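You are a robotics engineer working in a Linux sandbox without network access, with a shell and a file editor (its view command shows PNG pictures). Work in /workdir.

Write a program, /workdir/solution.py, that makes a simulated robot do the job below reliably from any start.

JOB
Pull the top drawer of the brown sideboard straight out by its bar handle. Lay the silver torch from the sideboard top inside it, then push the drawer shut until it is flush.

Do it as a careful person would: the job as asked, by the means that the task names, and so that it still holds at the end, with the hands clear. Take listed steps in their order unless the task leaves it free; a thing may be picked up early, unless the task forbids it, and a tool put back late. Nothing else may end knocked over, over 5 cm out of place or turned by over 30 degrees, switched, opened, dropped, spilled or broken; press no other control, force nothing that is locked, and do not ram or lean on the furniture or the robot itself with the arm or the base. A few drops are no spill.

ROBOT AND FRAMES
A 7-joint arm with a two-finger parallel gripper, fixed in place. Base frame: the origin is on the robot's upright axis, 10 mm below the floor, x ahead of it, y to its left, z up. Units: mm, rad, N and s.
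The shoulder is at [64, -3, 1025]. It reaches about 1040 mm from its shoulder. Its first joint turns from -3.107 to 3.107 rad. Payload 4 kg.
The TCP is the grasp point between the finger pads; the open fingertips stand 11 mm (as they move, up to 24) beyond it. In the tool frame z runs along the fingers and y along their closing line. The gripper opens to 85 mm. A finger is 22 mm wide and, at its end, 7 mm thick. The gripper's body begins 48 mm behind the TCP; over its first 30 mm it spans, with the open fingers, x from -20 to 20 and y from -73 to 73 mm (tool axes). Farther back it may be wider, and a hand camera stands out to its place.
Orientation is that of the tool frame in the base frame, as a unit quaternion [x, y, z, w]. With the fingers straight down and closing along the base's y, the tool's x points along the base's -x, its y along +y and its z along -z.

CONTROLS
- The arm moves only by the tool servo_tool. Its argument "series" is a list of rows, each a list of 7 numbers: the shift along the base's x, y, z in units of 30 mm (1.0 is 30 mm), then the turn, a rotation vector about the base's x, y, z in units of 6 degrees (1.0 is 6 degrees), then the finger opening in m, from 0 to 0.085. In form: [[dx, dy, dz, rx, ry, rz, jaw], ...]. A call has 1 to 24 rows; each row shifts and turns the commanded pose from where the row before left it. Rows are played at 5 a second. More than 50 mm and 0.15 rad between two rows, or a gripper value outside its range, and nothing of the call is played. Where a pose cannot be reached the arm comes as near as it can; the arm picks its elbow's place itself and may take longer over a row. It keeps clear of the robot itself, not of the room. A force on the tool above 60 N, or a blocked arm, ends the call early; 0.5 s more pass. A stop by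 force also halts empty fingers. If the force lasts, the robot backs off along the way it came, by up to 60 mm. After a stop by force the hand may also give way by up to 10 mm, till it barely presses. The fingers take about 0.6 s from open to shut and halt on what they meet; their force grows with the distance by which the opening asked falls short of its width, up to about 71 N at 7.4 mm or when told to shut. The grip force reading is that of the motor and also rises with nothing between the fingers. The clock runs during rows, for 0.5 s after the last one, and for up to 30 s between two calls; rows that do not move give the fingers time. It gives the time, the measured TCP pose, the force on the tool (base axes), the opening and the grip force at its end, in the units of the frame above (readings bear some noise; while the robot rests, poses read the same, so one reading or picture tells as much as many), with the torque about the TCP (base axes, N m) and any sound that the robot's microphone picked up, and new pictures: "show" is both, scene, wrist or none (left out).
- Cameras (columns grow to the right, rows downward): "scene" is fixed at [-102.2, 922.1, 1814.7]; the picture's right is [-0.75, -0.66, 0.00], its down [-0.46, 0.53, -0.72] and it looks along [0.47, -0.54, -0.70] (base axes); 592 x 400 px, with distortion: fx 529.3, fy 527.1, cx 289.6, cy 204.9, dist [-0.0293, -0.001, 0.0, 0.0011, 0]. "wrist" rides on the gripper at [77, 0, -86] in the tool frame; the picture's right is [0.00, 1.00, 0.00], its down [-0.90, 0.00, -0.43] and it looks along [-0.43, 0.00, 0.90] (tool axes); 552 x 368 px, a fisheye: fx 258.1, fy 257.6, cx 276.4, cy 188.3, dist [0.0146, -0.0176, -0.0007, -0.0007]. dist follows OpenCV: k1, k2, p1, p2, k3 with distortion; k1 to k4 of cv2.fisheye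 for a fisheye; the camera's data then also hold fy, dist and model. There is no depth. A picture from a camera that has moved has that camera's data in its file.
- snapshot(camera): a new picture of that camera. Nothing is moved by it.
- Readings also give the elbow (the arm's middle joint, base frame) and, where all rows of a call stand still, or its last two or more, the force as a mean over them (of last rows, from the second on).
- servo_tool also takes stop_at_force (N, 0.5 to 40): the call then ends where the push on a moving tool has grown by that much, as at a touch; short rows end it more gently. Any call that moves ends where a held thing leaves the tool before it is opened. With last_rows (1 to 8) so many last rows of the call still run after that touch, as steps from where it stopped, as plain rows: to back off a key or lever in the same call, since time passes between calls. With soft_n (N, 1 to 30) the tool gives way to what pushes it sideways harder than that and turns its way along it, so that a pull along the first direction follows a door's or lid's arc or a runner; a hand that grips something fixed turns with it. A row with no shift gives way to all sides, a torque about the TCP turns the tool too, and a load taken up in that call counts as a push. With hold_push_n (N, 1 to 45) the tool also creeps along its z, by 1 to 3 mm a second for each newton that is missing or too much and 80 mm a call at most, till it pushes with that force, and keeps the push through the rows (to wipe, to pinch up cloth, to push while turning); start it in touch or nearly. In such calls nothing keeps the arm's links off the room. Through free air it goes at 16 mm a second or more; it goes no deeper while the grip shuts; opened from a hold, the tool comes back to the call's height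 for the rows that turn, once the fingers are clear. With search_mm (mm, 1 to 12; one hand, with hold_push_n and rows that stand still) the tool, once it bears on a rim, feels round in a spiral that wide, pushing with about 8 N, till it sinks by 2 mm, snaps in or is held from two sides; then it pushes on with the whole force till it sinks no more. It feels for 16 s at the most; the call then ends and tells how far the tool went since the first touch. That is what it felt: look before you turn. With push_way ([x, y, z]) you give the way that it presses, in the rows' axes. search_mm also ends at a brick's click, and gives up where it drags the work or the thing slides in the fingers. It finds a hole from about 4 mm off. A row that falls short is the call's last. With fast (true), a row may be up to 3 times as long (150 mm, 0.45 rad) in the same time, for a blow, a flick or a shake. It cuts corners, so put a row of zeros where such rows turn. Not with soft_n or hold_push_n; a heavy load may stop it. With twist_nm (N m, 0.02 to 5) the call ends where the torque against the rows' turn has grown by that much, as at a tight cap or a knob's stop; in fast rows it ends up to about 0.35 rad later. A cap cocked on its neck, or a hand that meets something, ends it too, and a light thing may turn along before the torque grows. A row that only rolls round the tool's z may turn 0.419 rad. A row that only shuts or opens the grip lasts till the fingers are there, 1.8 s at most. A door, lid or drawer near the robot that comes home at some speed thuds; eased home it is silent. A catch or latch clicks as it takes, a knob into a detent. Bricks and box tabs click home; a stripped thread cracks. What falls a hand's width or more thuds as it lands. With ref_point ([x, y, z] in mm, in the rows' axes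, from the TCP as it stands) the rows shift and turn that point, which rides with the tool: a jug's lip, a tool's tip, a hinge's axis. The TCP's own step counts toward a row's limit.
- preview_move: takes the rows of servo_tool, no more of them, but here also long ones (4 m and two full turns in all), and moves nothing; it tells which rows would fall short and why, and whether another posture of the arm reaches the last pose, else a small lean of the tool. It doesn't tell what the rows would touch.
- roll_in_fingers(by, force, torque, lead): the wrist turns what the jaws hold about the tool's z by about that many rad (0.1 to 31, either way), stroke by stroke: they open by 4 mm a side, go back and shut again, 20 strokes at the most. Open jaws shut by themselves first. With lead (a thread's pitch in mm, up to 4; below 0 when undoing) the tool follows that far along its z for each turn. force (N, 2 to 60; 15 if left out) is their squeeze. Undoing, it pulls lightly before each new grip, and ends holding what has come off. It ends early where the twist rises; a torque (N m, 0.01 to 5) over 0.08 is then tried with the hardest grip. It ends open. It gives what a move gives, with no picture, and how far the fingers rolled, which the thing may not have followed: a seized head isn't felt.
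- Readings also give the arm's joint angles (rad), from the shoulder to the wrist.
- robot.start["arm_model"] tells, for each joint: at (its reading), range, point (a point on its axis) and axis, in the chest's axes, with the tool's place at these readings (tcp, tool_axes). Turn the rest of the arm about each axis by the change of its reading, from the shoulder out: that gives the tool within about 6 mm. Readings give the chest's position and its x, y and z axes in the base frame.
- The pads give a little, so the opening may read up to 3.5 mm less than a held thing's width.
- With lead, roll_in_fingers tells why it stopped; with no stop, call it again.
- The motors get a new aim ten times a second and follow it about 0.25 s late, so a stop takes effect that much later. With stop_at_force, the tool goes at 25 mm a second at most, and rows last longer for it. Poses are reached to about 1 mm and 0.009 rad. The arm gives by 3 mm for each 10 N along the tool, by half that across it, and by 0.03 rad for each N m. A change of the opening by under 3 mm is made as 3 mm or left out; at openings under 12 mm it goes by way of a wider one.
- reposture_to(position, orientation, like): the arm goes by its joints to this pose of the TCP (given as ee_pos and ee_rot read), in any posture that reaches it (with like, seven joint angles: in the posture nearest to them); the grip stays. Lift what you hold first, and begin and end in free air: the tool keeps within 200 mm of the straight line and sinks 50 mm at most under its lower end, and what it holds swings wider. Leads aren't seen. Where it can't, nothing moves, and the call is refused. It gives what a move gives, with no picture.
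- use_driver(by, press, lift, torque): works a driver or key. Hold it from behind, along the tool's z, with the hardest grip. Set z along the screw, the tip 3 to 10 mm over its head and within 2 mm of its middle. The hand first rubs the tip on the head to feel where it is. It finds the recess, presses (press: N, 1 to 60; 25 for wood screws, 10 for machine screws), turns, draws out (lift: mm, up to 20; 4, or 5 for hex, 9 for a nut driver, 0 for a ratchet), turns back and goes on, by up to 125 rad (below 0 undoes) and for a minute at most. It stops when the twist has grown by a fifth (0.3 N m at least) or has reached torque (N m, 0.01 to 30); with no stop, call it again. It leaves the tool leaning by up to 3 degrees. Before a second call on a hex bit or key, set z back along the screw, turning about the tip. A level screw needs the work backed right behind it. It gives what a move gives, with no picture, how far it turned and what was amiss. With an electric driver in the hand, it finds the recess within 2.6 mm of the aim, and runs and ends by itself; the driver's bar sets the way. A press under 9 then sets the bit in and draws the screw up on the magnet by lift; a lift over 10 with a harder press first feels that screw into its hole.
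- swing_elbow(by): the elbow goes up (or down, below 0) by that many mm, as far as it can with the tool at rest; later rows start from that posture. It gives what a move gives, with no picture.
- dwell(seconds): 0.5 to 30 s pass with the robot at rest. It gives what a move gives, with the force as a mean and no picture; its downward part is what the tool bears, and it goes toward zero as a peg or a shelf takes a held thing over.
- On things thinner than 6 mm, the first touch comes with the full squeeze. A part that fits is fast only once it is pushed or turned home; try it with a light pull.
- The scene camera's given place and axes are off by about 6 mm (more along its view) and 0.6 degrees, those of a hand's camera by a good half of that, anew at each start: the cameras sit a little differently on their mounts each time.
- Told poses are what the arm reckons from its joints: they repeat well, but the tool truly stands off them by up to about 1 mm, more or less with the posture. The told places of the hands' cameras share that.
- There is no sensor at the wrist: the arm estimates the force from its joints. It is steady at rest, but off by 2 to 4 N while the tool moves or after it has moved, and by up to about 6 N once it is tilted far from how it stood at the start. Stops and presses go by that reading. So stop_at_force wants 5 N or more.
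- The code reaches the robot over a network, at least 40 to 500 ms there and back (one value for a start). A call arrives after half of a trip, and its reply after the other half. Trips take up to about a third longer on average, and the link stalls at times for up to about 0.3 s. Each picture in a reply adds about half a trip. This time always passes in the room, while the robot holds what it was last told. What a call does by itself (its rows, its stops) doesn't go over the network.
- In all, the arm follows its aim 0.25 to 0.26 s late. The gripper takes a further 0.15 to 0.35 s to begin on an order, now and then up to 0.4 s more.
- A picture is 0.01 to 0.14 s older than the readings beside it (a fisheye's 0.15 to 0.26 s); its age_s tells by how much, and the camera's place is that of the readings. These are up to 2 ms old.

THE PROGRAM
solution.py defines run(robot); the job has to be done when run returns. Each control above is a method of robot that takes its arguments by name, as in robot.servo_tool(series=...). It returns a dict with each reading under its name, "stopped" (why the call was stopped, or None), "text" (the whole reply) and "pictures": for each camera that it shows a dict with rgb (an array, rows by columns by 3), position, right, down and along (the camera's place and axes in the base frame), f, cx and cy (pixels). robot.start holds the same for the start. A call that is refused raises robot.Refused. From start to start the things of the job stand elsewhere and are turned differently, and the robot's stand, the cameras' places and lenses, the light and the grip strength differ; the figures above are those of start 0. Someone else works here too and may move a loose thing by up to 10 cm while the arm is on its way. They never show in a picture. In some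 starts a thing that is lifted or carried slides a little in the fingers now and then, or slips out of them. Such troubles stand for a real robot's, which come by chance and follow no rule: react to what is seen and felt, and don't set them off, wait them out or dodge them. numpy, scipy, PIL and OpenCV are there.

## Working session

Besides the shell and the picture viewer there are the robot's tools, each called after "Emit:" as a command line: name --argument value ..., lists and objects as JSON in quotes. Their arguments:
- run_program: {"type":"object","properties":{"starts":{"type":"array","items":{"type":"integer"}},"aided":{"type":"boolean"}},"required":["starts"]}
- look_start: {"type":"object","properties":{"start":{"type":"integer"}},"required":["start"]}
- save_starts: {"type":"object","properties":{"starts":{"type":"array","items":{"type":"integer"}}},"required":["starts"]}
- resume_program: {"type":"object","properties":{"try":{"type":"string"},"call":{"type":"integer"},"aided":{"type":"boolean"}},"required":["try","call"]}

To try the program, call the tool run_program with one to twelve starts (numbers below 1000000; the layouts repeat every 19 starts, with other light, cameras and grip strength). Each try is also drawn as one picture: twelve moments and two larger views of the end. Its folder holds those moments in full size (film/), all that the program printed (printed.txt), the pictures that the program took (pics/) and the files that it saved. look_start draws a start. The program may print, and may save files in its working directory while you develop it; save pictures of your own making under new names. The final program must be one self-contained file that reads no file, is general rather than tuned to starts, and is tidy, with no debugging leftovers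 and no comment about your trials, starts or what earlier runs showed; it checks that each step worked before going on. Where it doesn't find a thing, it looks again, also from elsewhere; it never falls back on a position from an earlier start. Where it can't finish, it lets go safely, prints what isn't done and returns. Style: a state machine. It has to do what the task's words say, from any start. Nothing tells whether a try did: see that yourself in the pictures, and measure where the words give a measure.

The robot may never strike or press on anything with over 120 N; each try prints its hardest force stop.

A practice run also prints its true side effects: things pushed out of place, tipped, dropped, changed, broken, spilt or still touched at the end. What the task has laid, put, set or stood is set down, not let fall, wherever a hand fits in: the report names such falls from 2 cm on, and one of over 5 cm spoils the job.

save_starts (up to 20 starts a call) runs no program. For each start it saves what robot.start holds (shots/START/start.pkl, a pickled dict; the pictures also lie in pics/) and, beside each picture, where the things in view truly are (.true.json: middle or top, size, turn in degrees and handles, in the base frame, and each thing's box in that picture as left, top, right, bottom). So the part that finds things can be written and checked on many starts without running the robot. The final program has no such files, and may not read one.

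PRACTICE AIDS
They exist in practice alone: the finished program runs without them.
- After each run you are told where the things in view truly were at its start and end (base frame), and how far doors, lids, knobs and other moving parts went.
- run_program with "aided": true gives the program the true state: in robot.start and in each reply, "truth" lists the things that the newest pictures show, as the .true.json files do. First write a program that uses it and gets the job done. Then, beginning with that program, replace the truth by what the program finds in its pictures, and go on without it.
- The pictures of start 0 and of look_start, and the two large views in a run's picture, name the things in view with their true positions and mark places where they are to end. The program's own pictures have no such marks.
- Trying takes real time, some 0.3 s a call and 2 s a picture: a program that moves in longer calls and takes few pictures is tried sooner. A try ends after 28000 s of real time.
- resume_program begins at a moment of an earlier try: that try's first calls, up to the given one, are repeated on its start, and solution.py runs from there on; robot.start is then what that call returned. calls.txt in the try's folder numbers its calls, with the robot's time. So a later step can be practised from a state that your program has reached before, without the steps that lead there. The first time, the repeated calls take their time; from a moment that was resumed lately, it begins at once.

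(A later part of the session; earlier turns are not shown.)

```bash
cd /workdir && ls runs runs/009_start26 && cat runs/009_start26/log.txt | head -200; cat dev/tail.py; cat dev/build.sh
```

```text
runs:
002_start0
004_start0
004_start1
004_start7
005_start0
005_start1
005_start2
005_start3
005_start4
005_start5
005_start6
006_start10
006_start11
006_start12
006_start13
006_start14
006_start15
006_start16
006_start17
006_start18
006_start7
006_start8
006_start9
007_start0
007_start1
007_start13
008_start13
009_start13
009_start21
009_start22
009_start23
009_start24
009_start25
009_start26
009_start27
009_start28
009_start29
009_start30
009_start31

runs/009_start26:
calls.txt
film
film.png
log.txt
pics
printed.txt
rec.pkl
solution.py
STATE find_drawer
  1 1.3s servo 1 {} [  19.4  375.6 1100. ] F [ 1. -0. -0.] gap 85.2 0.1 j7 1.463  
  2 7.1s repos 0 {} [280.3 479.5 999.7] F [1. 2. 0.] gap 85.2 0.0 j7 -0.26  
  3 8.0s servo 1 {'show': 'wrist'} [280.1 479.5 999.9] F [1. 1. 0.] gap 85.2 0.1 j7 -0.26  
STATE measure_bar
  4 11.3s servo 13 {} [-201.2    0.6  169.5] F [1. 1. 2.] gap 85.2 0.0 j7 -2.04  
  5 12.2s servo 1 {'show': 'wrist'} [-200.8    0.7  170.2] F [1. 1. 1.] gap 85.2 0.0 j7 -2.039  
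  6 15.7s servo 14 {} [-220.6   -0.6  128.9] F [1. 1. 2.] gap 85.2 0.2 j7 -0.929  
  7 16.6s servo 1 {'show': 'wrist'} [-220.4   -0.6  129.3] F [2. 2. 2.] gap 85.2 0.0 j7 -0.93  
  8 18.1s servo 4 {} [-129.4  -29.5   19.5] F [1. 3. 1.] gap 85.2 0.1 j7 -1.25  
  9 19.0s servo 1 {'show': 'wrist'} [-129.5  -30.    19.6] F [1. 2. 1.] gap 85.2 0.1 j7 -1.25  
  10 20.3s servo 3 {} [-76.    0.9  44.7] F [1. 1. 2.] gap 85.2 0.0 j7 -0.955  
  11 21.2s servo 1 {'show': 'wrist'} [-75.2   0.8  45.3] F [1. 1. 1.] gap 85.2 0.0 j7 -0.958  
    > calibrate (array([ 0.86,  0.87, -1.91]), array([0.17, 0.07, 0.05]), array([468.98, 583.01, 668.03, 468.9 , 582.92, 430.95]), np.float64(6.261305841189313)) 0.3s
STATE pull_drawer
  12 23.2s servo 2 {} [-38.8  -0.4  22.4] F [0. 1. 1.] gap 40.8 0.1 j7 -0.962  
  13 25.5s servo 5 {'stop_at_force': 10} [-1.5 -0.6  0.7] F [0. 0. 1.] gap 40.8 0.1 j7 -0.929  
  14 27.0s servo 1 {'soft_n': 4} [-1.5 -0.4  1.2] F [1. 0. 2.] gap 11.6 75.7 j7 -0.913  
  15 28.9s servo 6 {'soft_n': 8} [-31.9  -0.1   1.7] F [ 0. -0.  2.] gap 11.2 75.8 j7 -0.948  
  16 34.1s servo 23 {'soft_n': 8} [-297.    -0.     1.6] F [1. 3. 2.] gap 11.2 75.5 j7 -1.066  
  17 35.4s servo 1 {} [-295.5   -1.     1.5] F [1. 2. 0.] gap 40.0 0.1 j7 -1.07  
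  18 36.7s servo 3 {} [-347.4   -0.5   31.6] F [1. 1. 2.] gap 40.0 0.1 j7 -1.087  
  19 37.5s servo 1 {} [-355.9    0.2   35.1] F [2. 1. 1.] gap 40.0 0.0 j7 -1.096  
  20 38.4s servo 1 {'show': 'wrist'} [-355.7    0.2   35.1] F [2. 2. 2.] gap 40.0 0.0 j7 -1.096  
    > drawer_opening 295.1075305919265 0.0s
  21 40.4s servo 6 {} [-354.8   -0.2  255.3] F [1. 1. 0.] gap 40.0 0.0 j7 -0.677  
STATE look_inside
  22 43.8s servo 14 {} [-162.7   80.1  288.5] F [0. 1. 1.] gap 85.2 0.1 j7 -1.429  
  23 44.7s servo 1 {'show': 'wrist'} [-162.8   79.9  289.3] F [0. 1. 0.] gap 85.2 0.1 j7 -1.429  
  24 46.4s servo 4 {} [-163.2  -80.6  289.6] F [2. 0. 1.] gap 85.2 0.0 j7 -1.525  
  25 47.2s servo 1 {'show': 'wrist'} [-163.5  -80.   289. ] F [ 1. -0.  0.] gap 85.2 0.2 j7 -1.527  
STATE find_torch
  26 49.4s servo 6 {} [ -23.7 -219.9  376.3] F [0. 1. 1.] gap 85.2 0.1 j7 -1.23  
  27 50.2s servo 1 {'show': 'wrist'} [ -23.9 -220.1  375.3] F [0. 1. 2.] gap 85.2 0.1 j7 -1.232  
  28 52.6s servo 7 {} [ -23.6 -499.9  375.9] F [1. 1. 1.] gap 85.2 0.0 j7 -0.267  
  29 53.7s servo 1 {'show': 'wrist'} [ -23.5 -499.6  375.9] F [1. 1. 1.] gap 85.2 0.1 j7 -0.271  
    > fit_torch (array([  54.54, -482.81,  157.6 ,    1.55,    0.05]), 1.0) 0.1s
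    > fit_torch (array([  57.53, -434.11,  157.6 ,    4.7 ,    0.05]), 0.72) 0.1s
    > fit_torch (array([  53.71, -503.68,  157.59,    1.53,    0.05]), 0.64) 0.1s
    > locate_torch 1.0 0.5s
  30 55.4s servo 2 {} [  -9.1 -482.4  379.5] F [ 2.  0. -0.] gap 85.2 0.1 j7 -0.178  
  31 56.2s servo 1 {'show': 'wrist'} [  -9.1 -482.3  379.5] F [2. 0. 0.] gap 85.2 0.0 j7 -0.176  
    > fit_torch (array([  54.65, -482.82,  157.6 ,    1.54,    0.05]), 1.0) 0.0s
STATE grasp_torch
    > plan_grasp (1, array([0., 0.]), 0) 0.5s
  32 60.5s servo 14 {} [  54.  -482.5  317.1] F [-0.  1. -0.] gap 52.0 0.2 j7 1.435  
  33 61.4s servo 1 {'show': 'wrist'} [  53.9 -482.8  317.3] F [-0.  0. -0.] gap 52.0 0.1 j7 1.433  
    > fit_torch (array([  54.98, -482.98,  157.6 ,    1.55,    0.05]), 0.99) 0.0s
  34 63.2s servo 5 {} [  55.5 -483.   232.6] F [ 0. -0.  0.] gap 52.0 0.0 j7 1.417  
  35 64.0s servo 1 {'show': 'wrist'} [  55.6 -482.9  232.8] F [ 0. -1.  0.] gap 52.0 0.0 j7 1.417  
    > fit_torch (array([  67.7 , -483.39,  157.6 ,    1.57,    0.05]), 0.08) 0.0s
STATE back_off
  36 65.4s servo 3 {} [  55.5 -482.8  290.2] F [ 1. -0. -0.] gap 52.0 0.2 j7 1.419  
  37 66.7s servo 3 {} [  -0.5 -482.7  370. ] F [-0. -1. -1.] gap 52.0 0.1 j7 1.421  
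STATE find_torch
  38 70.2s servo 14 {} [ -23.2 -219.4  375.8] F [1. 0. 1.] gap 85.2 0.1 j7 -0.935  
  39 71.0s servo 1 {'show': 'wrist'} [ -23.6 -219.4  375.8] F [ 1. -0.  1.] gap 85.2 0.1 j7 -0.932  
  40 73.5s servo 8 {} [ -24.1 -500.1  376.1] F [-1.  1.  0.] gap 85.2 0.1 j7 -0.344  
  41 74.3s servo 1 {'show': 'wrist'} [ -24.  -500.2  376. ] F [ 1.  1. -0.] gap 85.2 0.1 j7 -0.353  
    > fit_torch (array([  77.83, -534.53,  157.6 ,    1.52,    0.05]), 0.93) 0.1s
    > fit_torch (array([  81.16, -487.44,  157.61,    4.55,    0.05]), 0.64) 0.1s
    > fit_torch (array([  76.5 , -557.27,  157.6 ,    1.51,    0.05]), 0.66) 0.1s
    > locate_torch 0.93 0.5s
  42 76.3s servo 2 {} [  14.1 -534.7  378.9] F [0. 1. 0.] gap 85.2 0.1 j7 0.274  
  43 77.2s servo 1 {'show': 'wrist'} [  14.2 -534.8  378.9] F [-0.  1.  0.] gap 85.2 0.0 j7 0.272  
    > fit_torch (array([  76.72, -534.35,  157.59,    1.52,    0.05]), 0.91) 0.0s
STATE grasp_torch
    > plan_grasp (1, array([0., 0.]), 0) 0.6s
  44 81.5s servo 14 {} [  77.1 -534.6  317.3] F [1. 0. 0.] gap 52.0 0.1 j7 1.742  
  45 82.4s servo 1 {'show': 'wrist'} [  76.7 -534.3  317.4] F [1. 0. 1.] gap 52.0 0.0 j7 1.742  
    > fit_torch (array([  76.58, -535.12,  157.59,    1.5 ,    0.05]), 0.93) 0.0s
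  46 84.2s servo 5 {} [  76.1 -535.4  231.5] F [0. 0. 0.] gap 52.0 0.0 j7 1.765  
  47 85.0s servo 1 {'show': 'wrist'} [  76.4 -535.3  232.4] F [-0. -0.  0.] gap 52.0 0.1 j7 1.765  
    > fit_torch (array([  77.03, -536.13,  157.58,    1.51,    0.05]), 0.89) 0.0s
  48 88.6s servo 14 {'stop_at_force': 10} [  77.6 -537.4  166.1] F [ 1. -1.  2.] gap 52.0 0.0 j7 1.829  
  49 89.5s servo 1 {'show': 'wrist'} [  77.6 -537.2  166.6] F [ 1. -1.  1.] gap 52.0 0.2 j7 1.829  
    > fit_torch (array([  75.52, -534.56,  157.57,    1.49,    0.05]), 1.0) 0.0s
  50 92.0s servo 1 {} [  77.6 -537.2  166.7] F [ 1. -1.  1.] gap 29.6 75.0 j7 1.829  
  51 93.7s servo 11 {} [  77.8 -537.5  248.8] F [1. 0. 0.] gap 0.0 59.9 j7 1.773 stopped in row 7: the held thing left the tool; the commanded pose is now the measured one 
STATE carry_torch
  52 94.6s servo 1 {'show': 'wrist'} [  77.9 -537.5  248.6] F [1. 0. 0.] gap 0.0 60.3 j7 1.775  
STATE back_off
  53 96.1s servo 1 {} [  77.8 -537.6  248.5] F [ 1. -0.  0.] gap 52.4 0.1 j7 1.775  
  54 97.2s servo 2 {} [  78.1 -538.1  291.1] F [0. 0. 1.] gap 52.4 0.1 j7 1.751  
  55 98.6s servo 3 {} [  -1.  -537.3  369.3] F [ 1. -0. -1.] gap 52.4 0.1 j7 1.721  
STATE find_torch
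  56 102.1s servo 14 {} [ -22.8 -219.4  375.4] F [-0.  0. -0.] gap 85.2 0.1 j7 -0.62  
  57 103.0s servo 1 {'show': 'wrist'} [ -23.  -219.9  375. ] F [-1.  1.  0.] gap 85.2 0.0 j7 -0.616  
  58 105.3s servo 8 {} [ -24.4 -499.9  375. ] F [1. 2. 2.] gap 85.2 0.0 j7 -0.625  
  59 106.2s servo 1 {'show': 'wrist'} [ -24.  -499.6  375.2] F [1. 2. 1.] gap 85.2 0.0 j7 -0.627  
    > fit_torch (array([  85.01, -554.7 ,  157.6 ,    1.57,    0.05]), 0.83) 0.1s
    > fit_torch (array([  84.93, -508.09,  157.6 ,    4.61,    0.05]), 0.65) 0.1s
    > fit_torch (array([351.15, 230.64, 157.6 ,   0.78,   0.05]), 0.25) 0.1s
    > locate_torch 0.83 0.5s
  60 108.0s servo 2 {} [  22.1 -554.3  379.6] F [0. 0. 1.] gap 85.2 0.1 j7 -0.452  
  61 108.8s servo 1 {'show': 'wrist'} [  21.3 -554.4  379.7] F [0. 0. 0.] gap 85.2 0.1 j7 -0.456  
    > fit_torch (array([  85.12, -553.48,  157.59,    1.58,    0.05]), 0.87) 0.0s
STATE grasp_torch
    > plan_grasp (1, array([0., 0.]), 0) 0.6s
  62 113.3s servo 14 {} [  85.3 -552.7  317. ] F [ 0. -1. -1.] gap 52.4 0.0 j7 1.04  
  63 114.1s servo 1 {'show': 'wrist'} [  85.1 -552.9  317. ] F [ 0. -1. -1.] gap 52.4 0.1 j7 1.037  
    > fit_torch (array([  83.55, -554.82,  157.59,    1.56,    0.05]), 0.87) 0.0s
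  64 115.9s servo 5 {} [  82.9 -555.4  232.1] F [ 0.  0. -0.] gap 52.4 0.0 j7 0.929  
  65 116.8s servo 1 {'show': 'wrist'} [  83.  -555.3  232. ] F [ 0.  1. -0.] gap 52.4 0.0 j7 0.929  
    > fit_torch (array([  83.54, -555.29,  157.59,    1.56,    0.05]), 0.81) 0.0s
  66 120.2s servo 13 {'stop_at_force': 10} [  83.4 -555.1  166.7] F [0. 0. 0.] gap 52.4 0.0 j7 0.883  
  67 121.0s servo 1 {'show': 'wrist'} [  83.5 -555.3  166.9] F [-1. -0. -1.] gap 52.4 0.1 j7 0.89  
    > fit_torch (array([  85.03, -554.23,  157.6 ,    1.58,    0.05]), 0.99) 0.0s
  68 122.6s servo 1 {} [  83.4 -555.2  166.7] F [-1. -1. -0.] gap 29.6 75.5 j7 0.89  
  69 125.3s servo 10 {} [  83.4 -555.3  317.2] F [-0. -1. -3.] gap 29.6 75.7 j7 1.014  
STATE carry_torch
  70 126.2s servo 1 {'show': 'wrist'} [  83.5 -555.4  316.9] F [-1. -1. -3.] gap 29.6 75.7 j7 1.014  
    > fit_torch (array([-1.08,  0.9 ,  9.25,  0.01, -0.02]), 0.76) 0.0s
    > fit_torch (array([-0.59,  0.05,  6.04,  0.01,  0.08]), 0.75) 0.0s
    > plan_laying (array([-132.71,   62.8 ,  -58.41]), array([ 0.97,  0.26, -0.  ]), array([-0.04,  0.13, -0.99]), 27.8) 0.6s
  71 127.8s servo 1 {} [  69.7 -555.5  310.4] F [ 0. -1. -2.] gap 29.6 75.5 j7 0.981  
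  72 128.7s servo 1 {'show': 'wrist'} [  69.9 -555.2  310. ] F [ 1. -0. -3.] gap 29.6 75.5 j7 0.981  
    > fit_torch (array([ 0.41,  0.01,  6.62,  0.02, -0.01]), 0.6) 0.0s
    > fit_torch (array([ 5.4 , -0.95,  3.84,  0.02,  0.15]), 0.75) 0.0s
  73 131.8s servo 16 {} [  64.2 -320.2  310.3] F [ 1. -0. -3.] gap 29.6 75.6 j7 -0.173  
STATE put_back
  74 132.7s servo 1 {} [  64.1 -320.2  310.2] F [ 0. -0. -3.] gap 29.6 75.4 j7 -0.171  
  75 134.2s servo 4 {} [ -30.  -321.1  310.5] F [ 1. -1. -3.] gap 29.6 75.6 j7 -0.412  
  76 137.0s servo 11 {} [  70.  -555.4  310.1] F [-0. -0. -3.] gap 29.6 76.0 j7 0.869  
  77 137.9s servo 1 {} [  83.8 -554.6  316.7] F [ 1.  1. -3.] gap 29.6 76.0 j7 0.922  
  78 140.9s servo 12 {} [  83.3 -556.4  206.8] F [ 1. -0. -3.] gap 29.6 75.4 j7 0.827  
  79 145.1s servo 19 {'stop_at_force': 16} [  83.6 -556.8  166.9] F [ 0. -1. -2.] gap 29.6 75.4 j7 0.81 stopped in row 18: the force on the tool changed by as much as was asked; the commanded pose now lies on the r 
  80 146.5s servo 1 {} [  83.1 -555.8  166.8] F [ 1.  1. -2.] gap 52.4 0.1 j7 0.803  
  81 148.7s servo 8 {} [  83.3 -556.1  316.9] F [ 1. -0. -0.] gap 52.4 0.1 j7 0.927  
STATE back_off
  82 149.6s servo 1 {} [  83.1 -556.   316.5] F [ 1. -0. -1.] gap 52.4 0.2 j7 0.925  
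  83 151.0s servo 3 {} [   0.1 -556.3  370.1] F [0. 1. 0.] gap 52.4 0.0 j7 0.831  
STATE find_torch
  84 154.5s servo 14 {} [ -21.4 -250.9  375.1] F [0. 0. 0.] gap 85.2 0.2 j7 -1.431  
  85 155.4s servo 1 {'show': 'wrist'} [ -21.4 -251.2  374.9] F [-0.  0.  1.] gap 85.2 0.1 j7 -1.429  
  86 158.3s servo 7 {} [ -22.7 -499.7  375.5] F [-0.  0. -0.] gap 85.2 0.0 j7 -1.258  
  87 159.9s servo 1 {'show': 'wrist'} [ -23.9 -500.3  375.7] F [-0.  1.  0.] gap 85.2 0.1 j7 -1.258  
    > fit_torch (array([  84.39, -556.29,  157.6 ,    1.57,    0.05]), 0.84) 0.1s
    > fit_torch (array([  84.12, -510.97,  157.6 ,    4.77,    0.05]), 0.62) 0.1s
    > fit_torch (array([205.64, 264.95, 157.6 ,   2.95,   0.05]), 0.28) 0.1s
    > locate_torch 0.84 0.5s
  88 161.8s servo 2 {} [  22.1 -556.4  379.1] F [0. 0. 1.] gap 85.2 0.1 j7 -0.908  
  89 162.7s servo 1 {'show': 'wrist'} [  21.9 -556.2  379.3] F [0. 0. 0.] gap 85.2 0.2 j7 -0.911  
    > fit_torch (array([  84.23, -554.49,  157.59,    1.57,    0.05]), 0.87) 0.0s
STATE grasp_torch
    > plan_grasp (1, array([0., 0.]), 0) 0.5s
  90 166.9s servo 14 {} [  83.6 -553.9  318.1] F [ 1. -0. -0.] gap 52.4 0.1 j7 0.92  
  91 167.8s servo 1 {'show': 'wrist'} [  83.6 -554.   318.3] F [ 2.  0. -0.] gap 52.4 0.1 j7 0.916  
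    > fit_torch (array([  83.05, -555.62,  157.59,    1.55,    0.05]), 0.86) 0.0s
  92 169.6s servo 5 {} [  82.6 -556.2  231.6] F [ 1. -1. -0.] gap 52.4 0.1 j7 0.84  
  93 170.4s servo 1 {'show': 'wrist'} [  82.7 -555.8  232. ] F [ 1. -1.  0.] gap 52.4 0.0 j7 0.84  
    > fit_torch (array([  82.64, -556.24,  157.59,    1.54,    0.05]), 0.82) 0.0s
  94 173.8s servo 13 {'stop_at_force': 10} [  82.9 -555.8  166.5] F [1. 0. 0.] gap 52.4 0.1 j7 0.778  
  95 174.7s servo 1 {'show': 'wrist'} [  83.1 -555.7  166.6] F [1. 0. 0.] gap 52.4 0.0 j7 0.78  
    > fit_torch (array([  84.41, -555.41,  157.59,    1.57,    0.05]), 0.99) 0.0s
  96 176.8s servo 1 {} [  82.9 -555.6  166.7] F [-1. -0. -1.] gap 29.6 75.9 j7 0.777  
  97 179.4s servo 10 {} [  82.8 -555.9  317.6] F [ 1.  0. -4.] gap 29.6 75.9 j7 0.897  
STATE carry_torch
  98 180.3s servo 1 {'show': 'wrist'} [  82.7 -555.9  317.1] F [ 1.  0. -4.] gap 29.6 75.7 j7 0.897  
    > fit_torch (array([-1.26,  0.3 ,  9.99,  0.01, -0.02]), 0.75) 0.0s
    > fit_torch (array([-0.13, -0.37,  5.76,  0.01,  0.06]), 0.74) 0.0s
    > plan_laying (array([-132.14,   62.94,  -58.41]), array([0.97, 0.24, 0.  ]), array([-0.03,  0.13, -0.99]), 27.7) 0.6s
  99 182.0s servo 1 {} [  69.8 -556.4  309.6] F [-0. -1. -3.] gap 29.6 75.9 j7 0.852  
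  100 182.9s servo 1 {'show': 'wrist'} [  69.9 -556.5  309.5] F [-0. -0. -4.] gap 29.6 75.9 j7 0.853  
    > fit_torch (array([-3.41, -1.16, 12.04,  0.03, -0.01]), 0.7) 0.0s
    > fit_torch (array([-1.32, -0.54,  6.67,  0.01,  0.11]), 0.72) 0.0s
  101 185.7s servo 16 {} [  64.4 -318.   309.4] F [ 0. -1. -2.] gap 29.6 75.8 j7 -0.19  
STATE put_back
  102 186.5s servo 1 {} [  64.  -318.4  309.5] F [ 1. -1. -3.] gap 29.6 75.4 j7 -0.187  
  103 188.0s servo 4 {} [ -30.  -319.2  310.8] F [ 1. -0. -4.] gap 29.6 75.6 j7 -0.422  
  104 190.8s servo 11 {} [  69.7 -555.5  308.7] F [ 0.  0. -3.] gap 29.2 75.4 j7 0.846  
  105 191.8s servo 1 {} [  82.8 -555.5  316.9] F [ 1. -0. -4.] gap 29.2 75.7 j7 0.89  
  106 194.9s servo 12 {} [  82.8 -555.6  206.3] F [-0. -0. -3.] gap 29.2 75.5 j7 0.801  
  107 199.2s servo 19 {'stop_at_force': 16} [  83.2 -555.4  166.9] F [ 1. -0. -2.] gap 28.0 75.4 j7 0.775 stopped in row 19: the force on the tool changed by as much as was asked; the commanded pose now lies on the r 
  108 200.7s servo 1 {} [  83.4 -555.3  166.9] F [ 0. -1.  0.] gap 52.4 0.0 j7 0.773  
  109 203.1s servo 8 {} [  81.6 -554.9  316.9] F [ 0. -1. -0.] gap 52.4 0.1 j7 0.888  
STATE back_off
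  110 204.0s servo 1 {} [  81.6 -555.   316.4] F [ 0. -1. -0.] gap 52.4 0.0 j7 0.888  
  111 205.2s servo 3 {} [   0.5 -555.5  370.7] F [ 0. -0. -2.] gap 52.4 0.1 j7 0.791  
STATE find_torch
  112 208.6s servo 14 {} [ -21.2 -250.4  373.9] F [-1. -0.  1.] gap 85.2 0.0 j7 -1.426  
  113 209.5s servo 1 {'show': 'wrist'} [ -21.3 -250.8  373.7] F [-1. -1.  1.] gap 85.2 0.1 j7 -1.424  
  114 211.8s servo 7 {} [ -24.2 -499.5  375.3] F [0. 1. 1.] gap 85.2 0.1 j7 -1.262  
  115 212.7s servo 1 {'show': 'wrist'} [ -24.1 -499.2  375.4] F [0. 1. 1.] gap 85.2 0.1 j7 -1.262  
    > fit_torch (array([  78.5 , -555.58,  157.6 ,    1.57,    0.05]), 0.82) 0.1s
    > fit_torch (array([  79.61, -512.09,  157.6 ,    4.66,    0.05]), 0.63) 0.1s
    > fit_torch (array([206.48, 265.48, 157.6 ,   2.95,   0.05]), 0.28) 0.1s
    > locate_torch 0.82 0.6s
  116 214.5s servo 2 {} [  15.2 -556.1  379.3] F [-0.  1.  0.] gap 85.2 0.0 j7 -0.909  
  117 215.3s servo 1 {'show': 'wrist'} [  15. -556.  380.] F [0. 1. 1.] gap 85.2 0.1 j7 -0.915  
    > fit_torch (array([  78.44, -554.75,  157.59,    1.57,    0.05]), 0.87) 0.1s
STATE grasp_torch
    > plan_grasp (1, array([0., 0.]), 0) 0.6s
  118 219.8s servo 14 {} [  78.3 -553.8  316.8] F [ 1.  0. -1.] gap 52.4 0.1 j7 0.918  
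  119 220.6s servo 1 {'show': 'wrist'} [  78.3 -554.   316.8] F [ 1.  0. -1.] gap 52.4 0.0 j7 0.915  
    > fit_torch (array([  76.98, -555.86,  157.59,    1.55,    0.05]), 0.86) 0.1s
  120 222.4s servo 5 {} [  77.7 -555.8  231.6] F [0. 0. 0.] gap 52.4 0.1 j7 0.822  
  121 223.3s servo 1 {'show': 'wrist'} [  78.1 -555.8  232.4] F [ 1.  0. -0.] gap 52.4 0.2 j7 0.822  
    > fit_torch (array([  76.69, -556.41,  157.58,    1.55,    0.05]), 0.82) 0.1s
  122 226.9s servo 14 {'stop_at_force': 10} [  76.2 -557.4  165.6] F [ 1. -1. -1.] gap 52.4 0.0 j7 0.778  


# ---- development recorder
import builtins, pickle, time, traceback
_LOG = []; _REC = []; _TAG = ['start']
np.set_printoptions(precision=2, suppress=True, linewidth=220)
def _log(*a): _LOG.append(' '.join(str(x) for x in a))
class _Spy:
    def __init__(s, robot): s.r = robot; s.start = robot.start; s.Refused = robot.Refused; s.n = 0; s.job = None
    def __getattr__(s, name):
        def call(**kw):
            r = getattr(s.r, name)(**kw); s.n += 1; arm = s.job.arm
            if 'ee_pos' in r:
                _log(f"  {s.n} {r['time_s']}s", name[:5], len(kw.get('series', [])), {k: v for k, v in kw.items() if k in ('stop_at_force', 'soft_n', 'show')}, arm.frame.from_base(r['ee_pos']).round(1), 'F', (np.array(r['ft_force']) @ arm.frame.axes).round(0), 'gap', r['finger_gap'], r['grip_force'], 'j7', r['joint angles'][6], (r['stopped'] or '')[:110], [l for l in r['text'].split('\n') if 'heard' in l] or '')
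            if r.get('pictures'):
                _REC.append(dict(tag=f'{s.n}', state=_TAG[0], pictures=r['pictures'], mount=arm.mount, origin=arm.frame.origin, axes=arm.frame.axes, held=s.job.held, torch=s.job.torch, opening=s.job.opening, truth=r.get('truth'), **{k: r.get(k) for k in ('ee_pos', 'ee_rot', 'finger_gap')}))
            return r
        return call
def _trace(name, show=lambda r: r):
    f = globals()[name]
    def g(*a, **k):
        t = time.process_time(); r = f(*a, **k); _log('    >', name, show(r), f'{time.process_time() - t:.1f}s'); return r
    globals()[name] = g
_trace('fit_torch', lambda r: (r[0], round(float(r[1]), 2))); _trace('locate_torch', lambda r: round(float(r[1]), 2)); _trace('drawer_opening'); _trace('calibrate', lambda r: r and (r[0][:3], np.degrees(r[0][3:]), r[1].ravel(), np.degrees(r[2])))
_trace('plan_grasp', lambda w: (w[0], np.degrees(w[1:3]), w[3])); _trace('plan_laying', lambda r: (r[0], r[1][:, 0], r[1][:, 2], round(float(r[2]), 1)))
def _state(name):
    f = getattr(Job, name)
    def g(self): _TAG[0] = name; _log('STATE', name); _PATH.append(name); return f(self)
    g.__name__ = name; setattr(Job, name, g)
_PATH = []
for _n in 'find_drawer measure_bar pull_drawer look_inside find_torch grasp_torch back_off put_back carry_torch lay_torch check_drawer push_drawer'.split(): _state(_n)
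def run(robot):
    spy = _Spy(robot); job = Job(spy); spy.job = job
    try: job.run()
    except Exception: _log(traceback.format_exc()); print(traceback.format_exc()[-600:])
    print(' '.join(p[:2] + p[p.index('_'):][:2] for p in _PATH))
    open('log.txt', 'w').write('\n'.join(_LOG) + '\n'); pickle.dump(_REC, open('rec.pkl', 'wb'))
#!/bin/sh
cd /workdir/dev
if [ "$1" = clean ]; then cp program.py ../solution.py; else cat program.py tail.py > ../solution.py; fi
python3 -c "import ast;ast.parse(open('/workdir/solution.py').read())"
```

```bash
cd /workdir && sed -n 310,510p dev/program.py
```

```text
        bare, seen = np.array([view.sample(mask, patch + level * Z) for view, mask in zip(views, masks)]).swapaxes(0, 1)
        standing &= seen.any(0) & ((bare * seen).max(0) < 0.7)
        heights[standing] = level + 8
    return patch[heights > 0], heights[heights > 0]


# ---------------------------------------------------------------- planning

def fingertip(jaw):
    """How far the fingertips stand beyond the TCP at this opening."""
    return np.sqrt(57.15 ** 2 - (jaw / 2 - 5) ** 2) - 32.1


def hand_balls(jaw):
    """Balls (x, y, z, radius) in the tool frame that cover the hand at this opening."""
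    link = 38 + 0.18 * jaw
    half = [(x, jaw / 2 + 3.5, fingertip(jaw) - back, 5) for x in (-7, 7) for back in (4, 18)]
    half += [(0, jaw / 2 + 8, -22, 15), (0, link, -52, 20), (0, link, -72, 20), (60, 28, -150, 28)]
    middle = [(84, 0, -95, 27), (-47, 0, -97, 24)] + [(0, 0, z, 42) for z in (-100, -145, -200, -255, -310)]
    return np.r_[half, np.array(half) * (1, -1, 1, 1), middle]


def torch_balls(pose):
    stations = np.array([-50.0, -30, -10, 10, 30, 50, 70, 92])
    return np.c_[pose[:3] + np.outer(stations, heading(*pose[3:])), torch_radius(stations) + 3]


def columns(places, heights):
    """Points that fill upright columns of these heights over these places."""
    heights = np.broadcast_to(heights, len(places))
    levels = np.arange(0.0, heights.max(initial=0) + 1, 8.0)
    return np.concatenate([places[heights >= level] + level * Z for level in levels])


def fence(start, end, bottom, top):
    count = int(np.hypot(*np.subtract(end, start)) / 8) + 2
    return columns(np.linspace((*start, bottom), (*end, bottom), count), top - bottom)


def clearance(obstacles, balls, positions, axes):
    """The least room left round the balls, up to 40 mm, with the tool at each of these positions."""
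    centres = np.atleast_2d(positions)[:, None] + balls[:, :3] @ axes.T
    distances = obstacles.query(centres, distance_upper_bound=100)[0]
    return np.minimum((distances - balls[:, 3]).min(1), 40)


def overreach(frame, position, axes):
    """How far the wrist is beyond its reach with the tool at this pose."""
    return np.linalg.norm(frame.to_base(position - WRIST_BACK * axes[:, 2]) - SHOULDER, axis=-1) - WRIST_REACH


def twist(frame, position, axes):
    """The hand's turn against the arm, which the last joint has to make."""
    outward, side = frame.to_base(position) - SHOULDER, frame.axes @ axes[:, 0]
    return np.arctan2(np.cross(outward, side)[2], outward[:2] @ side[:2])


def within_reach(frame, position, axes):
    """These axes, leaned away from the robot as far as it takes to reach the position."""
    pivot = unit(np.cross(position - frame.from_base(SHOULDER), Z))
    leaned = (turn(pivot, lean) @ axes for lean in np.radians(range(0, 40, 2)))
    return next((way for way in leaned if overreach(frame, position, way) <= 0), axes)


def finger_drop(axes, jaws):
    """How far the lowest corner of a fingertip gets below the TCP at these openings."""
    return max(np.abs(axes[2]) @ (11, jaw / 2 + 7, fingertip(jaw)) for jaw in jaws)


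def grasp_pose(torch, way):
    """The tool's pose for a grasp of this way, and how far the shut pads then reach past the torch's axis."""
    facing, roll, pitch, station = way
    along = heading(torch[3])
    axes = turn(along, roll) @ np.c_[facing * along, np.cross(facing * along, Z), -Z] @ turn(Y, pitch)
    depth = (finger_drop(axes, (BARREL, TORCH_JAW)) + 3 - REST_HEIGHT - station * REST_PITCH) / -axes[2, 2]
    return torch[:3] + station * heading(*torch[3:]) - depth * axes[:, 2], axes, fingertip(BARREL) - depth


def plan_grasp(frame, torch, obstacles):
    """The way to grasp (camera's side, roll, pitch, place on the barrel) that is safest and in reach."""
    balls = hand_balls(TORCH_JAW)
    balls[:, 3] += 0.14 * np.clip(-balls[:, 2], 0, 100)

    def cost(way):
        facing, roll, pitch, station = way
        position, axes, hold = grasp_pose(torch, way)
        path = position - np.outer(np.linspace(0, HOVER, 4), axes[:, 2])
        room, beyond = clearance(obstacles, balls, path, axes).min(), overreach(frame, path, axes).clip(0)
        return np.sum(np.square([
            roll / 0.35, max(pitch / 0.35, -pitch / 0.15), station / 15, facing < 0, max(12 - room, 0) / 5,
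            max(7 - hold, 0) / 2, beyond[0] / 4, beyond[-1] / 15, 30 * (abs(twist(frame, position, axes)) > TWIST_LIMIT)]))

    return min(product((1, -1), np.radians(range(-28, 29, 4)), np.radians(range(-24, 37, 6)), (0, -12, -24)), key=cost)


def plan_laying(frame, held, position, axes, obstacles, opening):
    """The tool's pose, in reach from this one, that lays the held torch level in the drawer with room to spare."""
    along = unit(heading(*held[3:]) * (1, 0, 1))
    in_tool, (now_x, now_y, _) = np.c_[along, Y, np.cross(along, Y)], axes @ along
    spots = grid((FLOOR_X[0] - opening + 30, TOP_X[0] - 30), (FLOOR_Y[0] + 32, FLOOR_Y[1] - 31),
                 FLOOR_Z + REST_HEIGHT, 8.0).reshape(-1, 3)
    options = []
    for swing in np.radians(range(-135, 136, 15)):
        yaw = np.arctan2(now_y, now_x) + swing
        lying, closing = heading(yaw, REST_PITCH), -np.sign(along[0]) * heading(yaw + np.pi / 2)
        upright = np.c_[lying, closing, np.cross(lying, closing)] @ in_tool.T
        goal_twist = twist(frame, spots.mean(0), upright)
        if abs(goal_twist) > TWIST_LIMIT or abs(goal_twist - twist(frame, position, axes)) > np.pi:
            continue
        torch_room = clearance(obstacles, torch_balls(held), spots - upright @ held[:3], upright)
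        free = torch_room > torch_room.max() - 25
        for roll in np.radians(range(-16, 17, 8)):
            goal = turn(lying, roll) @ upright
            places = spots[free] - goal @ held[:3]
            room = np.minimum(torch_room[free], clearance(obstacles, hand_balls(RELEASE_JAW), places, goal))
            beyond = np.maximum(overreach(frame, places, goal), overreach(frame, places + ENTRY_HEIGHT * Z, goal))
            sunk = FLOOR_Z - places[0, 2] + finger_drop(goal, (BARREL, RELEASE_JAW))
            cost = ((30 - room).clip(0) / 6) ** 2 + (beyond.clip(0) / 3) ** 2
            cost += (swing / 2) ** 2 + (roll / 0.3) ** 2 + (max(sunk, 0) / 3) ** 2
            options.append((cost.min(), places[cost.argmin()], goal, room[cost.argmin()]))
    return min(options, key=lambda option: option[0])[1:]


# ---------------------------------------------------------------- the arm

class Trouble(Exception):
    """The job can't go on."""


class Arm:
    """The robot, moved and read in a working frame."""

    def __init__(self, robot):
        self.robot, self.reading = robot, robot.start
        self.frame, self.mount, self.jaw = Frame(), np.zeros(6), WIDE_JAW

    @property
    def tool(self):
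        return Frame(self.reading["ee_pos"], Rotation.from_quat(self.reading["ee_rot"]).as_matrix())

    @property
    def position(self):
        return self.frame.from_base(self.reading["ee_pos"])

    @property
    def axes(self):
        return self.frame.axes.T @ self.tool.axes

    def holds(self, width):
        return self.jaw == 0 and abs(self.reading["finger_gap"] - width) < 4.5

    def shift(self, offset, rotation=np.zeros(3), step=40.0, **options):
        """Shift and turn the tool in even rows.  Returns False if that was stopped or fell short."""
        count = int(max(1, np.ceil(np.linalg.norm(offset) / step), np.ceil(np.linalg.norm(rotation) / 0.12)))
        row = np.r_[self.frame.axes @ offset / 30, np.degrees(self.frame.axes @ rotation) / 6] / count
        for done in range(0, count, 24):
            series = [[*row.tolist(), self.jaw / 1000]] * min(24, count - done)
            self.reading = self.robot.servo_tool(series=series, **options)
            if self.reading["stopped"] or "out of reach" in self.reading["text"]:
                return False
        return True

    def move(self, position, axes, step=40.0, **options):
        """Go straight to a pose and make up what is left over.  Returns whether the tool is there."""
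        for _ in range(2):
            rotation = Rotation.from_matrix(axes @ self.axes.T).as_rotvec()
            if np.linalg.norm(position - self.position) < 2 and np.linalg.norm(rotation) < 0.015:
                break
            if not self.shift(position - self.position, rotation, step, **options):
                return False
        return np.linalg.norm(position - self.position) < 6

    def travel(self, position, axes, step=40.0):
        """Move through free air, leaning the hand if the reach calls for it."""
        return self.move(position, within_reach(self.frame, position, axes), step)

    def reposture(self, position, axes, like):
        orientation = Rotation.from_matrix(self.frame.axes @ axes).as_quat().tolist()
        self.reading = self.robot.reposture_to(position=self.frame.to_base(position).tolist(),
                                               orientation=orientation, like=like)

    def grip(self, jaw, **options):
        self.jaw = jaw
        self.shift(np.zeros(3), **options)

    def picture(self):
        self.shift(np.zeros(3), show="wrist")
        return self.reading["pictures"]["wrist"]

    def look(self, in_tool_frame=False):
        picture = self.picture()
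        return View(picture, self.mount, self.tool if in_tool_frame else self.frame, self.reading["finger_gap"])

    def look_down(self, x, y, height, lean=25):
        """A view with the camera at this height over the sideboard's top."""
        axes = hand_axes(lean, X)
        self.jaw = WIDE_JAW
        self.travel(np.array([x, y, TOP_Z + height]) - axes @ CAMERA, axes)
        return self.look()
```

```bash
cd /workdir && cat runs/009_start13/log.txt | sed -n 25,200p; sed -n 70,76p runs/009_start26/calls.txt | cut -c1-900
```

```text
    > drawer_opening 291.2930618384593 0.0s
  21 50.4s servo 6 {} [-351.5   -0.2  254.7] F [ 2. -3. -2.] gap 40.0 0.0 j7 -0.695  
STATE look_inside
  22 54.7s servo 14 {} [-163.    79.   291.1] F [ 0. -3.  0.] gap 85.3 0.0 j7 -1.276  
  23 55.7s servo 1 {'show': 'wrist'} [-163.1   78.9  290.3] F [ 1. -3.  0.] gap 85.3 0.0 j7 -1.276  
  24 58.2s servo 4 {} [-162.7  -79.6  289.4] F [ 0. -3.  0.] gap 85.3 0.0 j7 -1.246  
  25 59.1s servo 1 {'show': 'wrist'} [-162.8  -79.5  289.5] F [ 0. -3.  0.] gap 85.3 0.0 j7 -1.246  
STATE find_torch
  26 62.1s servo 6 {} [ -24.4 -219.8  374.9] F [ 0. -3. -0.] gap 85.3 0.0 j7 -0.869  
  27 63.8s servo 1 {'show': 'wrist'} [ -24.  -219.7  375.7] F [ 1. -3. -1.] gap 85.3 0.1 j7 -0.867  
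  28 66.3s servo 8 {} [ -23.6 -500.8  375.7] F [-0. -1. -0.] gap 85.3 0.0 j7 0.316  
  29 67.2s servo 1 {'show': 'wrist'} [ -23.6 -501.1  375.7] F [ 0. -3. -1.] gap 85.3 0.0 j7 0.309  
    > fit_torch (array([ 227.41, -476.96,  157.59,    4.42,    0.05]), 0.86) 0.1s
    > fit_torch (array([ 212.9 , -522.57,  157.59,    1.21,    0.05]), 0.63) 0.1s
    > fit_torch (array([ 236.28, -452.29,  157.59,    4.42,    0.05]), 0.53) 0.1s
    > locate_torch 0.86 0.5s
  30 69.6s servo 5 {} [ 146.2 -477.2  379.5] F [-0. -2. -1.] gap 85.3 0.0 j7 0.112  
  31 70.6s servo 1 {'show': 'wrist'} [ 146.  -477.2  379.7] F [-1. -1.  0.] gap 85.3 0.0 j7 0.113  
    > fit_torch (array([ 227.24, -475.88,  157.59,    4.4 ,    0.05]), 0.98) 0.0s
STATE grasp_torch
    > plan_grasp (1, array([20.,  0.]), 0) 0.5s
  32 75.4s servo 16 {} [ 174.2 -457.6  316.4] F [ 0. -2. -1.] gap 52.4 0.1 j7 -1.691  
  33 76.4s servo 1 {} [ 172.1 -457.9  314.4] F [-0. -1.  1.] gap 52.4 0.0 j7 -1.686  
  34 77.3s servo 1 {'show': 'wrist'} [ 172.2 -458.2  314.1] F [-0. -1.  1.] gap 52.4 0.2 j7 -1.686  
    > fit_torch (array([ 227.77, -476.26,  157.59,    4.4 ,    0.05]), 0.92) 0.0s
  35 79.2s servo 5 {} [ 200.9 -468.6  235.5] F [ 1. -3.  0.] gap 52.4 0.0 j7 -1.658  
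  36 80.1s servo 1 {'show': 'wrist'} [ 200.8 -468.2  235. ] F [ 1. -3.  0.] gap 52.4 0.0 j7 -1.658  
    > fit_torch (array([ 245.19, -454.76,  157.59,    4.46,    0.05]), 0.58) 0.0s
STATE back_off
  37 81.7s servo 3 {} [ 181.7 -462.2  290.6] F [-1. -2. -1.] gap 52.4 0.1 j7 -1.672  
  38 84.2s servo 5 {} [  -0.2 -462.4  369.5] F [ 1. -2.  1.] gap 52.4 0.0 j7 -1.693  
STATE find_torch
  39 88.9s servo 16 {} [ -24.6 -220.9  375.5] F [ 0. -3.  0.] gap 85.3 0.0 j7 -0.78  
  40 89.8s servo 1 {'show': 'wrist'} [ -24.5 -220.8  375.7] F [ 0. -3.  0.] gap 85.3 0.0 j7 -0.78  
  41 92.3s servo 7 {} [ -23.7 -499.9  375.4] F [ 2. -1. -1.] gap 85.3 0.0 j7 0.361  
  42 93.2s servo 1 {'show': 'wrist'} [ -23.7 -499.8  375.4] F [ 2. -1. -1.] gap 85.3 0.1 j7 0.358  
    > fit_torch (array([ 258.27, -412.84,  157.6 ,    4.42,    0.05]), 0.96) 0.1s
    > fit_torch (array([ 243.52, -459.06,  157.6 ,    1.22,    0.05]), 0.68) 0.1s
    > fit_torch (array([ 243.12, -490.77,  157.6 ,    1.34,    0.05]), 0.49) 0.1s
    > locate_torch 0.96 0.5s
  43 95.6s servo 5 {} [ 146.7 -412.1  378.6] F [ 0. -3.  1.] gap 85.3 0.1 j7 0.072  
  44 96.6s servo 1 {'show': 'wrist'} [ 146.8 -412.3  379. ] F [-1. -3. -1.] gap 85.3 0.0 j7 0.075  
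    > fit_torch (array([ 257.33, -411.67,  157.59,    4.41,    0.05]), 0.96) 0.0s
STATE grasp_torch
    > plan_grasp (1, array([20.,  0.]), -12) 0.6s
  45 101.7s servo 16 {} [ 206.7 -385.   315.1] F [ 0. -2. -0.] gap 52.4 0.1 j7 -1.815  
  46 102.6s servo 1 {} [ 205.6 -382.1  315.7] F [ 2. -2.  0.] gap 52.4 0.0 j7 -1.815  
  47 103.6s servo 1 {'show': 'wrist'} [ 205.6 -382.2  315.2] F [ 1. -2.  0.] gap 52.4 0.1 j7 -1.815  
    > fit_torch (array([ 257.13, -411.41,  157.58,    4.41,    0.05]), 0.96) 0.0s
  48 105.6s servo 5 {} [ 233.5 -390.8  235.1] F [ 1. -2. -1.] gap 52.4 0.1 j7 -1.798  
  49 106.6s servo 1 {'show': 'wrist'} [ 233.4 -390.8  234.8] F [ 1. -2. -1.] gap 52.4 0.1 j7 -1.798  
    > fit_torch (array([ 255.94, -414.  ,  157.58,    4.41,    0.05]), 0.95) 0.0s
  50 110.1s servo 13 {'stop_at_force': 10} [ 253.9 -401.8  174.1] F [ 1. -2. -1.] gap 52.4 0.1 j7 -1.785  
  51 111.0s servo 1 {'show': 'wrist'} [ 253.9 -401.8  174.2] F [ 1. -2. -1.] gap 52.4 0.1 j7 -1.785  
    > fit_torch (array([ 253.13, -414.38,  157.58,    4.44,    0.05]), 0.87) 0.0s
  52 112.7s servo 1 {} [ 253.9 -401.7  174.1] F [ 1. -2. -1.] gap 28.9 80.5 j7 -1.785  
  53 115.0s servo 10 {} [ 215.7 -390.9  283.2] F [-0. -2. -2.] gap 0.0 63.8 j7 -1.784 stopped in row 8: the held thing left the tool; the commanded pose is now the measured one 
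STATE carry_torch
  54 116.0s servo 1 {'show': 'wrist'} [ 215.9 -390.8  283. ] F [-0. -2. -2.] gap 0.0 63.8 j7 -1.785  
STATE back_off
  55 117.7s servo 1 {} [ 215.9 -390.8  283. ] F [-0. -2. -2.] gap 52.4 0.0 j7 -1.785  
  56 118.6s servo 1 {} [ 213.  -390.1  289.7] F [ 1. -2.  0.] gap 52.4 0.2 j7 -1.785  
  57 120.6s servo 6 {} [  -0.4 -390.   370.3] F [ 0. -1.  0.] gap 52.4 0.1 j7 -1.78  
STATE find_torch
  58 124.6s servo 16 {} [ -23.4 -220.5  375.6] F [ 0. -1. -0.] gap 85.3 0.1 j7 -0.707  
  59 125.5s servo 1 {'show': 'wrist'} [ -23.5 -220.5  375.6] F [ 0. -1. -1.] gap 85.3 0.1 j7 -0.709  
  60 128.6s servo 7 {} [ -23.2 -499.5  374.6] F [ 1. -3. -1.] gap 85.3 0.2 j7 0.394  
  61 129.6s servo 1 {'show': 'wrist'} [ -23.3 -499.6  374.7] F [ 1. -3. -1.] gap 85.3 0.0 j7 0.394  
    > fit_torch (array([ 270.11, -385.07,  157.6 ,    4.59,    0.05]), 0.99) 0.1s
    > fit_torch (array([ 267.1 , -434.72,  157.61,    1.45,    0.05]), 0.7) 0.1s
    > fit_torch (array([ 274.16, -353.89,  157.6 ,    4.6 ,    0.05]), 0.53) 0.1s
    > locate_torch 0.99 0.5s
  62 132.2s servo 6 {} [ 146.1 -384.5  379.6] F [-1. -2.  0.] gap 85.3 0.1 j7 0.061  
  63 133.3s servo 1 {'show': 'wrist'} [ 145.5 -384.9  379.7] F [ 0. -2. -0.] gap 85.3 0.0 j7 0.065  
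    > fit_torch (array([ 268.71, -384.5 ,  157.6 ,    4.58,    0.05]), 0.99) 0.0s
STATE grasp_torch
    > plan_grasp (1, array([20.,  0.]), 0) 0.7s
  64 138.3s servo 15 {} [ 212.1 -377.   315.8] F [ 0. -3. -1.] gap 52.4 0.1 j7 -1.613  
  65 139.2s servo 1 {'show': 'wrist'} [ 211.9 -377.1  315.6] F [ 0. -3. -1.] gap 52.4 0.0 j7 -1.611  
    > fit_torch (array([ 269.27, -384.14,  157.59,    4.57,    0.05]), 0.99) 0.0s
  66 141.2s servo 5 {} [ 241.8 -381.   234.2] F [ 0. -2.  0.] gap 52.4 0.1 j7 -1.63  
  67 142.2s servo 1 {'show': 'wrist'} [ 241.4 -380.6  234.5] F [ 1. -2.  0.] gap 52.4 0.1 j7 -1.628  
    > fit_torch (array([ 269.55, -383.8 ,  157.57,    4.56,    0.05]), 0.96) 0.0s
  68 145.7s servo 13 {'stop_at_force': 10} [ 263.9 -383.4  174. ] F [-0. -2. -1.] gap 52.4 0.1 j7 -1.653  
  69 146.6s servo 1 {'show': 'wrist'} [ 263.7 -382.9  174. ] F [-1. -2. -1.] gap 52.4 0.1 j7 -1.651  
    > fit_torch (array([ 265.85, -384.97,  157.57,    4.6 ,    0.05]), 0.99) 0.0s
  70 148.3s servo 1 {} [ 263.7 -382.9  173.6] F [-1. -2. -1.] gap 28.9 80.4 j7 -1.651  
  71 151.0s servo 10 {} [ 212.9 -374.8  314.3] F [ 2. -3. -3.] gap 28.9 81.0 j7 -1.634  
STATE carry_torch
  72 152.0s servo 1 {'show': 'wrist'} [ 213.1 -374.7  314.6] F [ 2. -2. -3.] gap 28.9 80.7 j7 -1.634  
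    > fit_torch (array([-0.39, -0.21, 17.2 , -0.  , -0.04]), 0.96) 0.0s
    > fit_torch (array([ 3.99, -0.81, 18.99, -0.01,  0.05]), 1.0) 0.0s
    > plan_laying (array([-121.34,   55.98,  -50.29]), array([0.93, 0.36, 0.01]), array([ 0.01,  0.  , -1.  ]), 29.9) 0.4s
  73 154.7s servo 6 {} [  69.4 -374.5  309.9] F [ 1. -2. -2.] gap 28.4 80.5 j7 -1.497  
  74 155.6s servo 1 {'show': 'wrist'} [  69.7 -374.8  309.4] F [ 1. -2. -2.] gap 28.4 80.7 j7 -1.496  
    > fit_torch (array([ 0.62,  0.16, 17.44,  0.  , -0.04]), 0.96) 0.0s
    > fit_torch (array([ 5.4 , -1.07, 18.81, -0.01,  0.09]), 1.0) 0.0s
  75 161.1s servo 18 {} [  60.4 -170.4  309.8] F [ 1. -1. -3.] gap 28.4 80.5 j7 -0.002  
  76 162.1s servo 1 {'show': 'wrist'} [  60.3 -170.5  310.2] F [ 1. -1. -3.] gap 28.4 80.6 j7 -0.002  
    > fit_torch (array([-1.68,  2.83, 17.53, -0.01, -0.01]), 0.88) 0.0s
    > fit_torch (array([ 3.71,  1.44, 19.11,  0.  ,  0.06]), 0.93) 0.0s
  77 164.5s servo 7 {} [-69.5 -68.3 310.9] F [ 2. -0. -3.] gap 28.4 80.4 j7 -0.194  
STATE lay_torch
  78 165.5s servo 1 {'show': 'wrist'} [-69.1 -68.5 310.7] F [ 2. -0. -3.] gap 28.4 80.6 j7 -0.192  
    > fit_torch (array([ 1.  , -0.39, 17.46, -0.  , -0.02]), 0.87) 0.0s
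    > fit_torch (array([ 1.76, -2.38, 22.67,  0.02,  0.01]), 0.99) 0.0s
  79 168.5s servo 9 {} [-121.2   56.6  219.4] F [ 0. -2. -3.] gap 28.4 80.7 j7 -0.405  
  80 169.4s servo 1 {'show': 'wrist'} [-121.7   56.7  219.9] F [-0. -1. -2.] gap 28.4 81.1 j7 -0.407  
    > fit_torch (array([-2.38,  0.44, 20.74, -0.01, -0.  ]), 0.87) 0.0s
    > fit_torch (array([ 4.72, -0.12, 18.23, -0.  ,  0.11]), 0.95) 0.0s
  81 172.2s servo 9 {} [-121.9   55.6   60. ] F [ 1. -2. -3.] gap 28.4 81.1 j7 -0.38  
  82 173.2s servo 1 {'show': 'wrist'} [-121.9   55.5   60.2] F [ 1. -2. -4.] gap 28.4 80.5 j7 -0.38  
    > fit_torch (array([-2.44, -0.37, 20.1 ,  0.01, -0.03]), 0.84) 0.0s
    > fit_torch (array([ 2.33, -2.02, 20.56, -0.01,  0.25]), 0.96) 0.0s
  83 174.9s servo 4 {} [-121.5   55.7  -16.1] F [ 1.  0. -3.] gap 28.4 80.5 j7 -0.363  
  84 178.1s servo 20 {'stop_at_force': 12} [-120.3   56.9  -40.2] F [ 2. -1. -1.] gap 28.4 80.5 j7 -0.37 stopped in row 12: the force on the tool changed by as much as was asked; the commanded pose now lies on the r 
  85 180.6s servo 12 {'stop_at_force': 22} [-120.2   58.8  -48. ] F [-1. -2.  1.] gap 28.4 81.3 j7 -0.382 stopped in row 9: the force on the tool changed by as much as was asked; the commanded pose now lies on the ro 
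  86 181.9s servo 1 {} [-119.5   59.4  -48.3] F [ 1. -2. -1.] gap 42.1 0.0 j7 -0.384  
  87 184.1s servo 3 {} [-119.4   59.6  -19.3] F [ 1. -2. -1.] gap 42.4 0.1 j7 -0.386  
  88 186.4s servo 8 {} [-119.6   59.4  220.6] F [ 2. -2. -1.] gap 42.1 0.0 j7 -0.431  
STATE check_drawer
  89 188.3s servo 5 {} [-163.7   80.2  289.5] F [ 2. -1. -1.] gap 85.3 0.0 j7 -1.002  
  90 189.2s servo 1 {'show': 'wrist'} [-163.6   80.1  289.1] F [ 2. -1. -1.] gap 85.3 0.1 j7 -1.0  
  91 191.1s servo 5 {} [-164.1  -80.7  289.7] F [ 1. -2. -0.] gap 85.3 0.1 j7 -0.923  
  92 192.1s servo 1 {'show': 'wrist'} [-164.1  -80.5  289.4] F [ 1. -1.  0.] gap 85.3 0.0 j7 -0.925  
    > fit_torch (array([-117.11,   55.27,  -67.4 ,    0.32,    0.05]), 0.96) 0.1s
    > fit_torch (array([-70.81,  68.62, -67.4 ,   3.37,   0.05]), 0.66) 0.1s
    > fit_torch (array([-136.91,   48.32,  -67.4 ,    0.31,    0.05]), 0.54) 0.1s
    > locate_torch 0.96 0.4s
  93 196.5s servo 14 {} [-351.3    0.2  254.1] F [ 2. -2. -0.] gap 39.7 0.0 j7 -0.632  
  94 198.7s servo 6 {} [-352.     0.7   34.7] F [ 0. -2. -1.] gap 39.7 0.0 j7 -1.3  
  95 199.6s servo 1 {'show': 'wrist'} [-351.9    0.6   34.8] F [ 1. -2. -1.] gap 39.7 0.0 j7 -1.299  
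    > drawer_opening 291.45207876199004 0.0s
STATE push_drawer
  96 201.4s servo 1 {} [-329.8    0.6   23.7] F [ 2. -3. -2.] gap 39.7 0.0 j7 -1.316  
  97 203.9s servo 5 {'stop_at_force': 10} [-293.6    0.1    1.2] F [ 0. -2. -1.] gap 39.7 0.1 j7 -1.351  
  98 205.4s servo 1 {'soft_n': 4} [-293.7    0.2    1.7] F [-0.  0.  2.] gap 11.6 81.4 j7 -1.346  
  99 210.7s servo 23 {'soft_n': 8} [-35.9   0.2   1.7] F [-15.  -8.   5.] gap 11.1 80.7 j7 -1.269  
  100 211.7s servo 1 {'soft_n': 8} [-26.8   0.4   1.3] F [-14.  -6.   5.] gap 11.1 81.1 j7 -1.248  
  101 215.1s servo 22 {'stop_at_force': 18} [-0.5  0.4  1.2] F [ 1. -2.  0.] gap 11.6 80.4 j7 -1.225 stopped in row 13: the force on the tool changed by as much as was asked; the commanded pose now lies on the r ['heard: click']
  102 216.4s servo 1 {} [-0.2 -0.7  2.2] F [ 0. -3.  0.] gap 40.0 0.0 j7 -1.232  
  103 217.8s servo 3 {} [-52.4  -1.2  31.8] F [ 3. -2. -1.] gap 40.0 0.0 j7 -1.265  
  104 219.0s servo 1 {} [-59.6   0.4  34.9] F [ 1. -3. -0.] gap 40.0 0.0 j7 -1.248  
  105 219.9s servo 1 {'show': 'wrist'} [-59.6   0.7  35.3] F [-0. -2. -2.] gap 40.0 0.0 j7 -1.25  
    > drawer_opening -0.2504866609080298 0.0s
  106 221.8s servo 5 {} [-201.1   -1.4  149.6] F [ 1. -2. -1.] gap 40.0 0.0 j7 -1.105  
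70 126.2 s servo_tool
71 127.8 s servo_tool
72 128.7 s servo_tool
73 131.8 s servo_tool
74 132.7 s servo_tool
75 134.2 s servo_tool
76 137.0 s servo_tool
```

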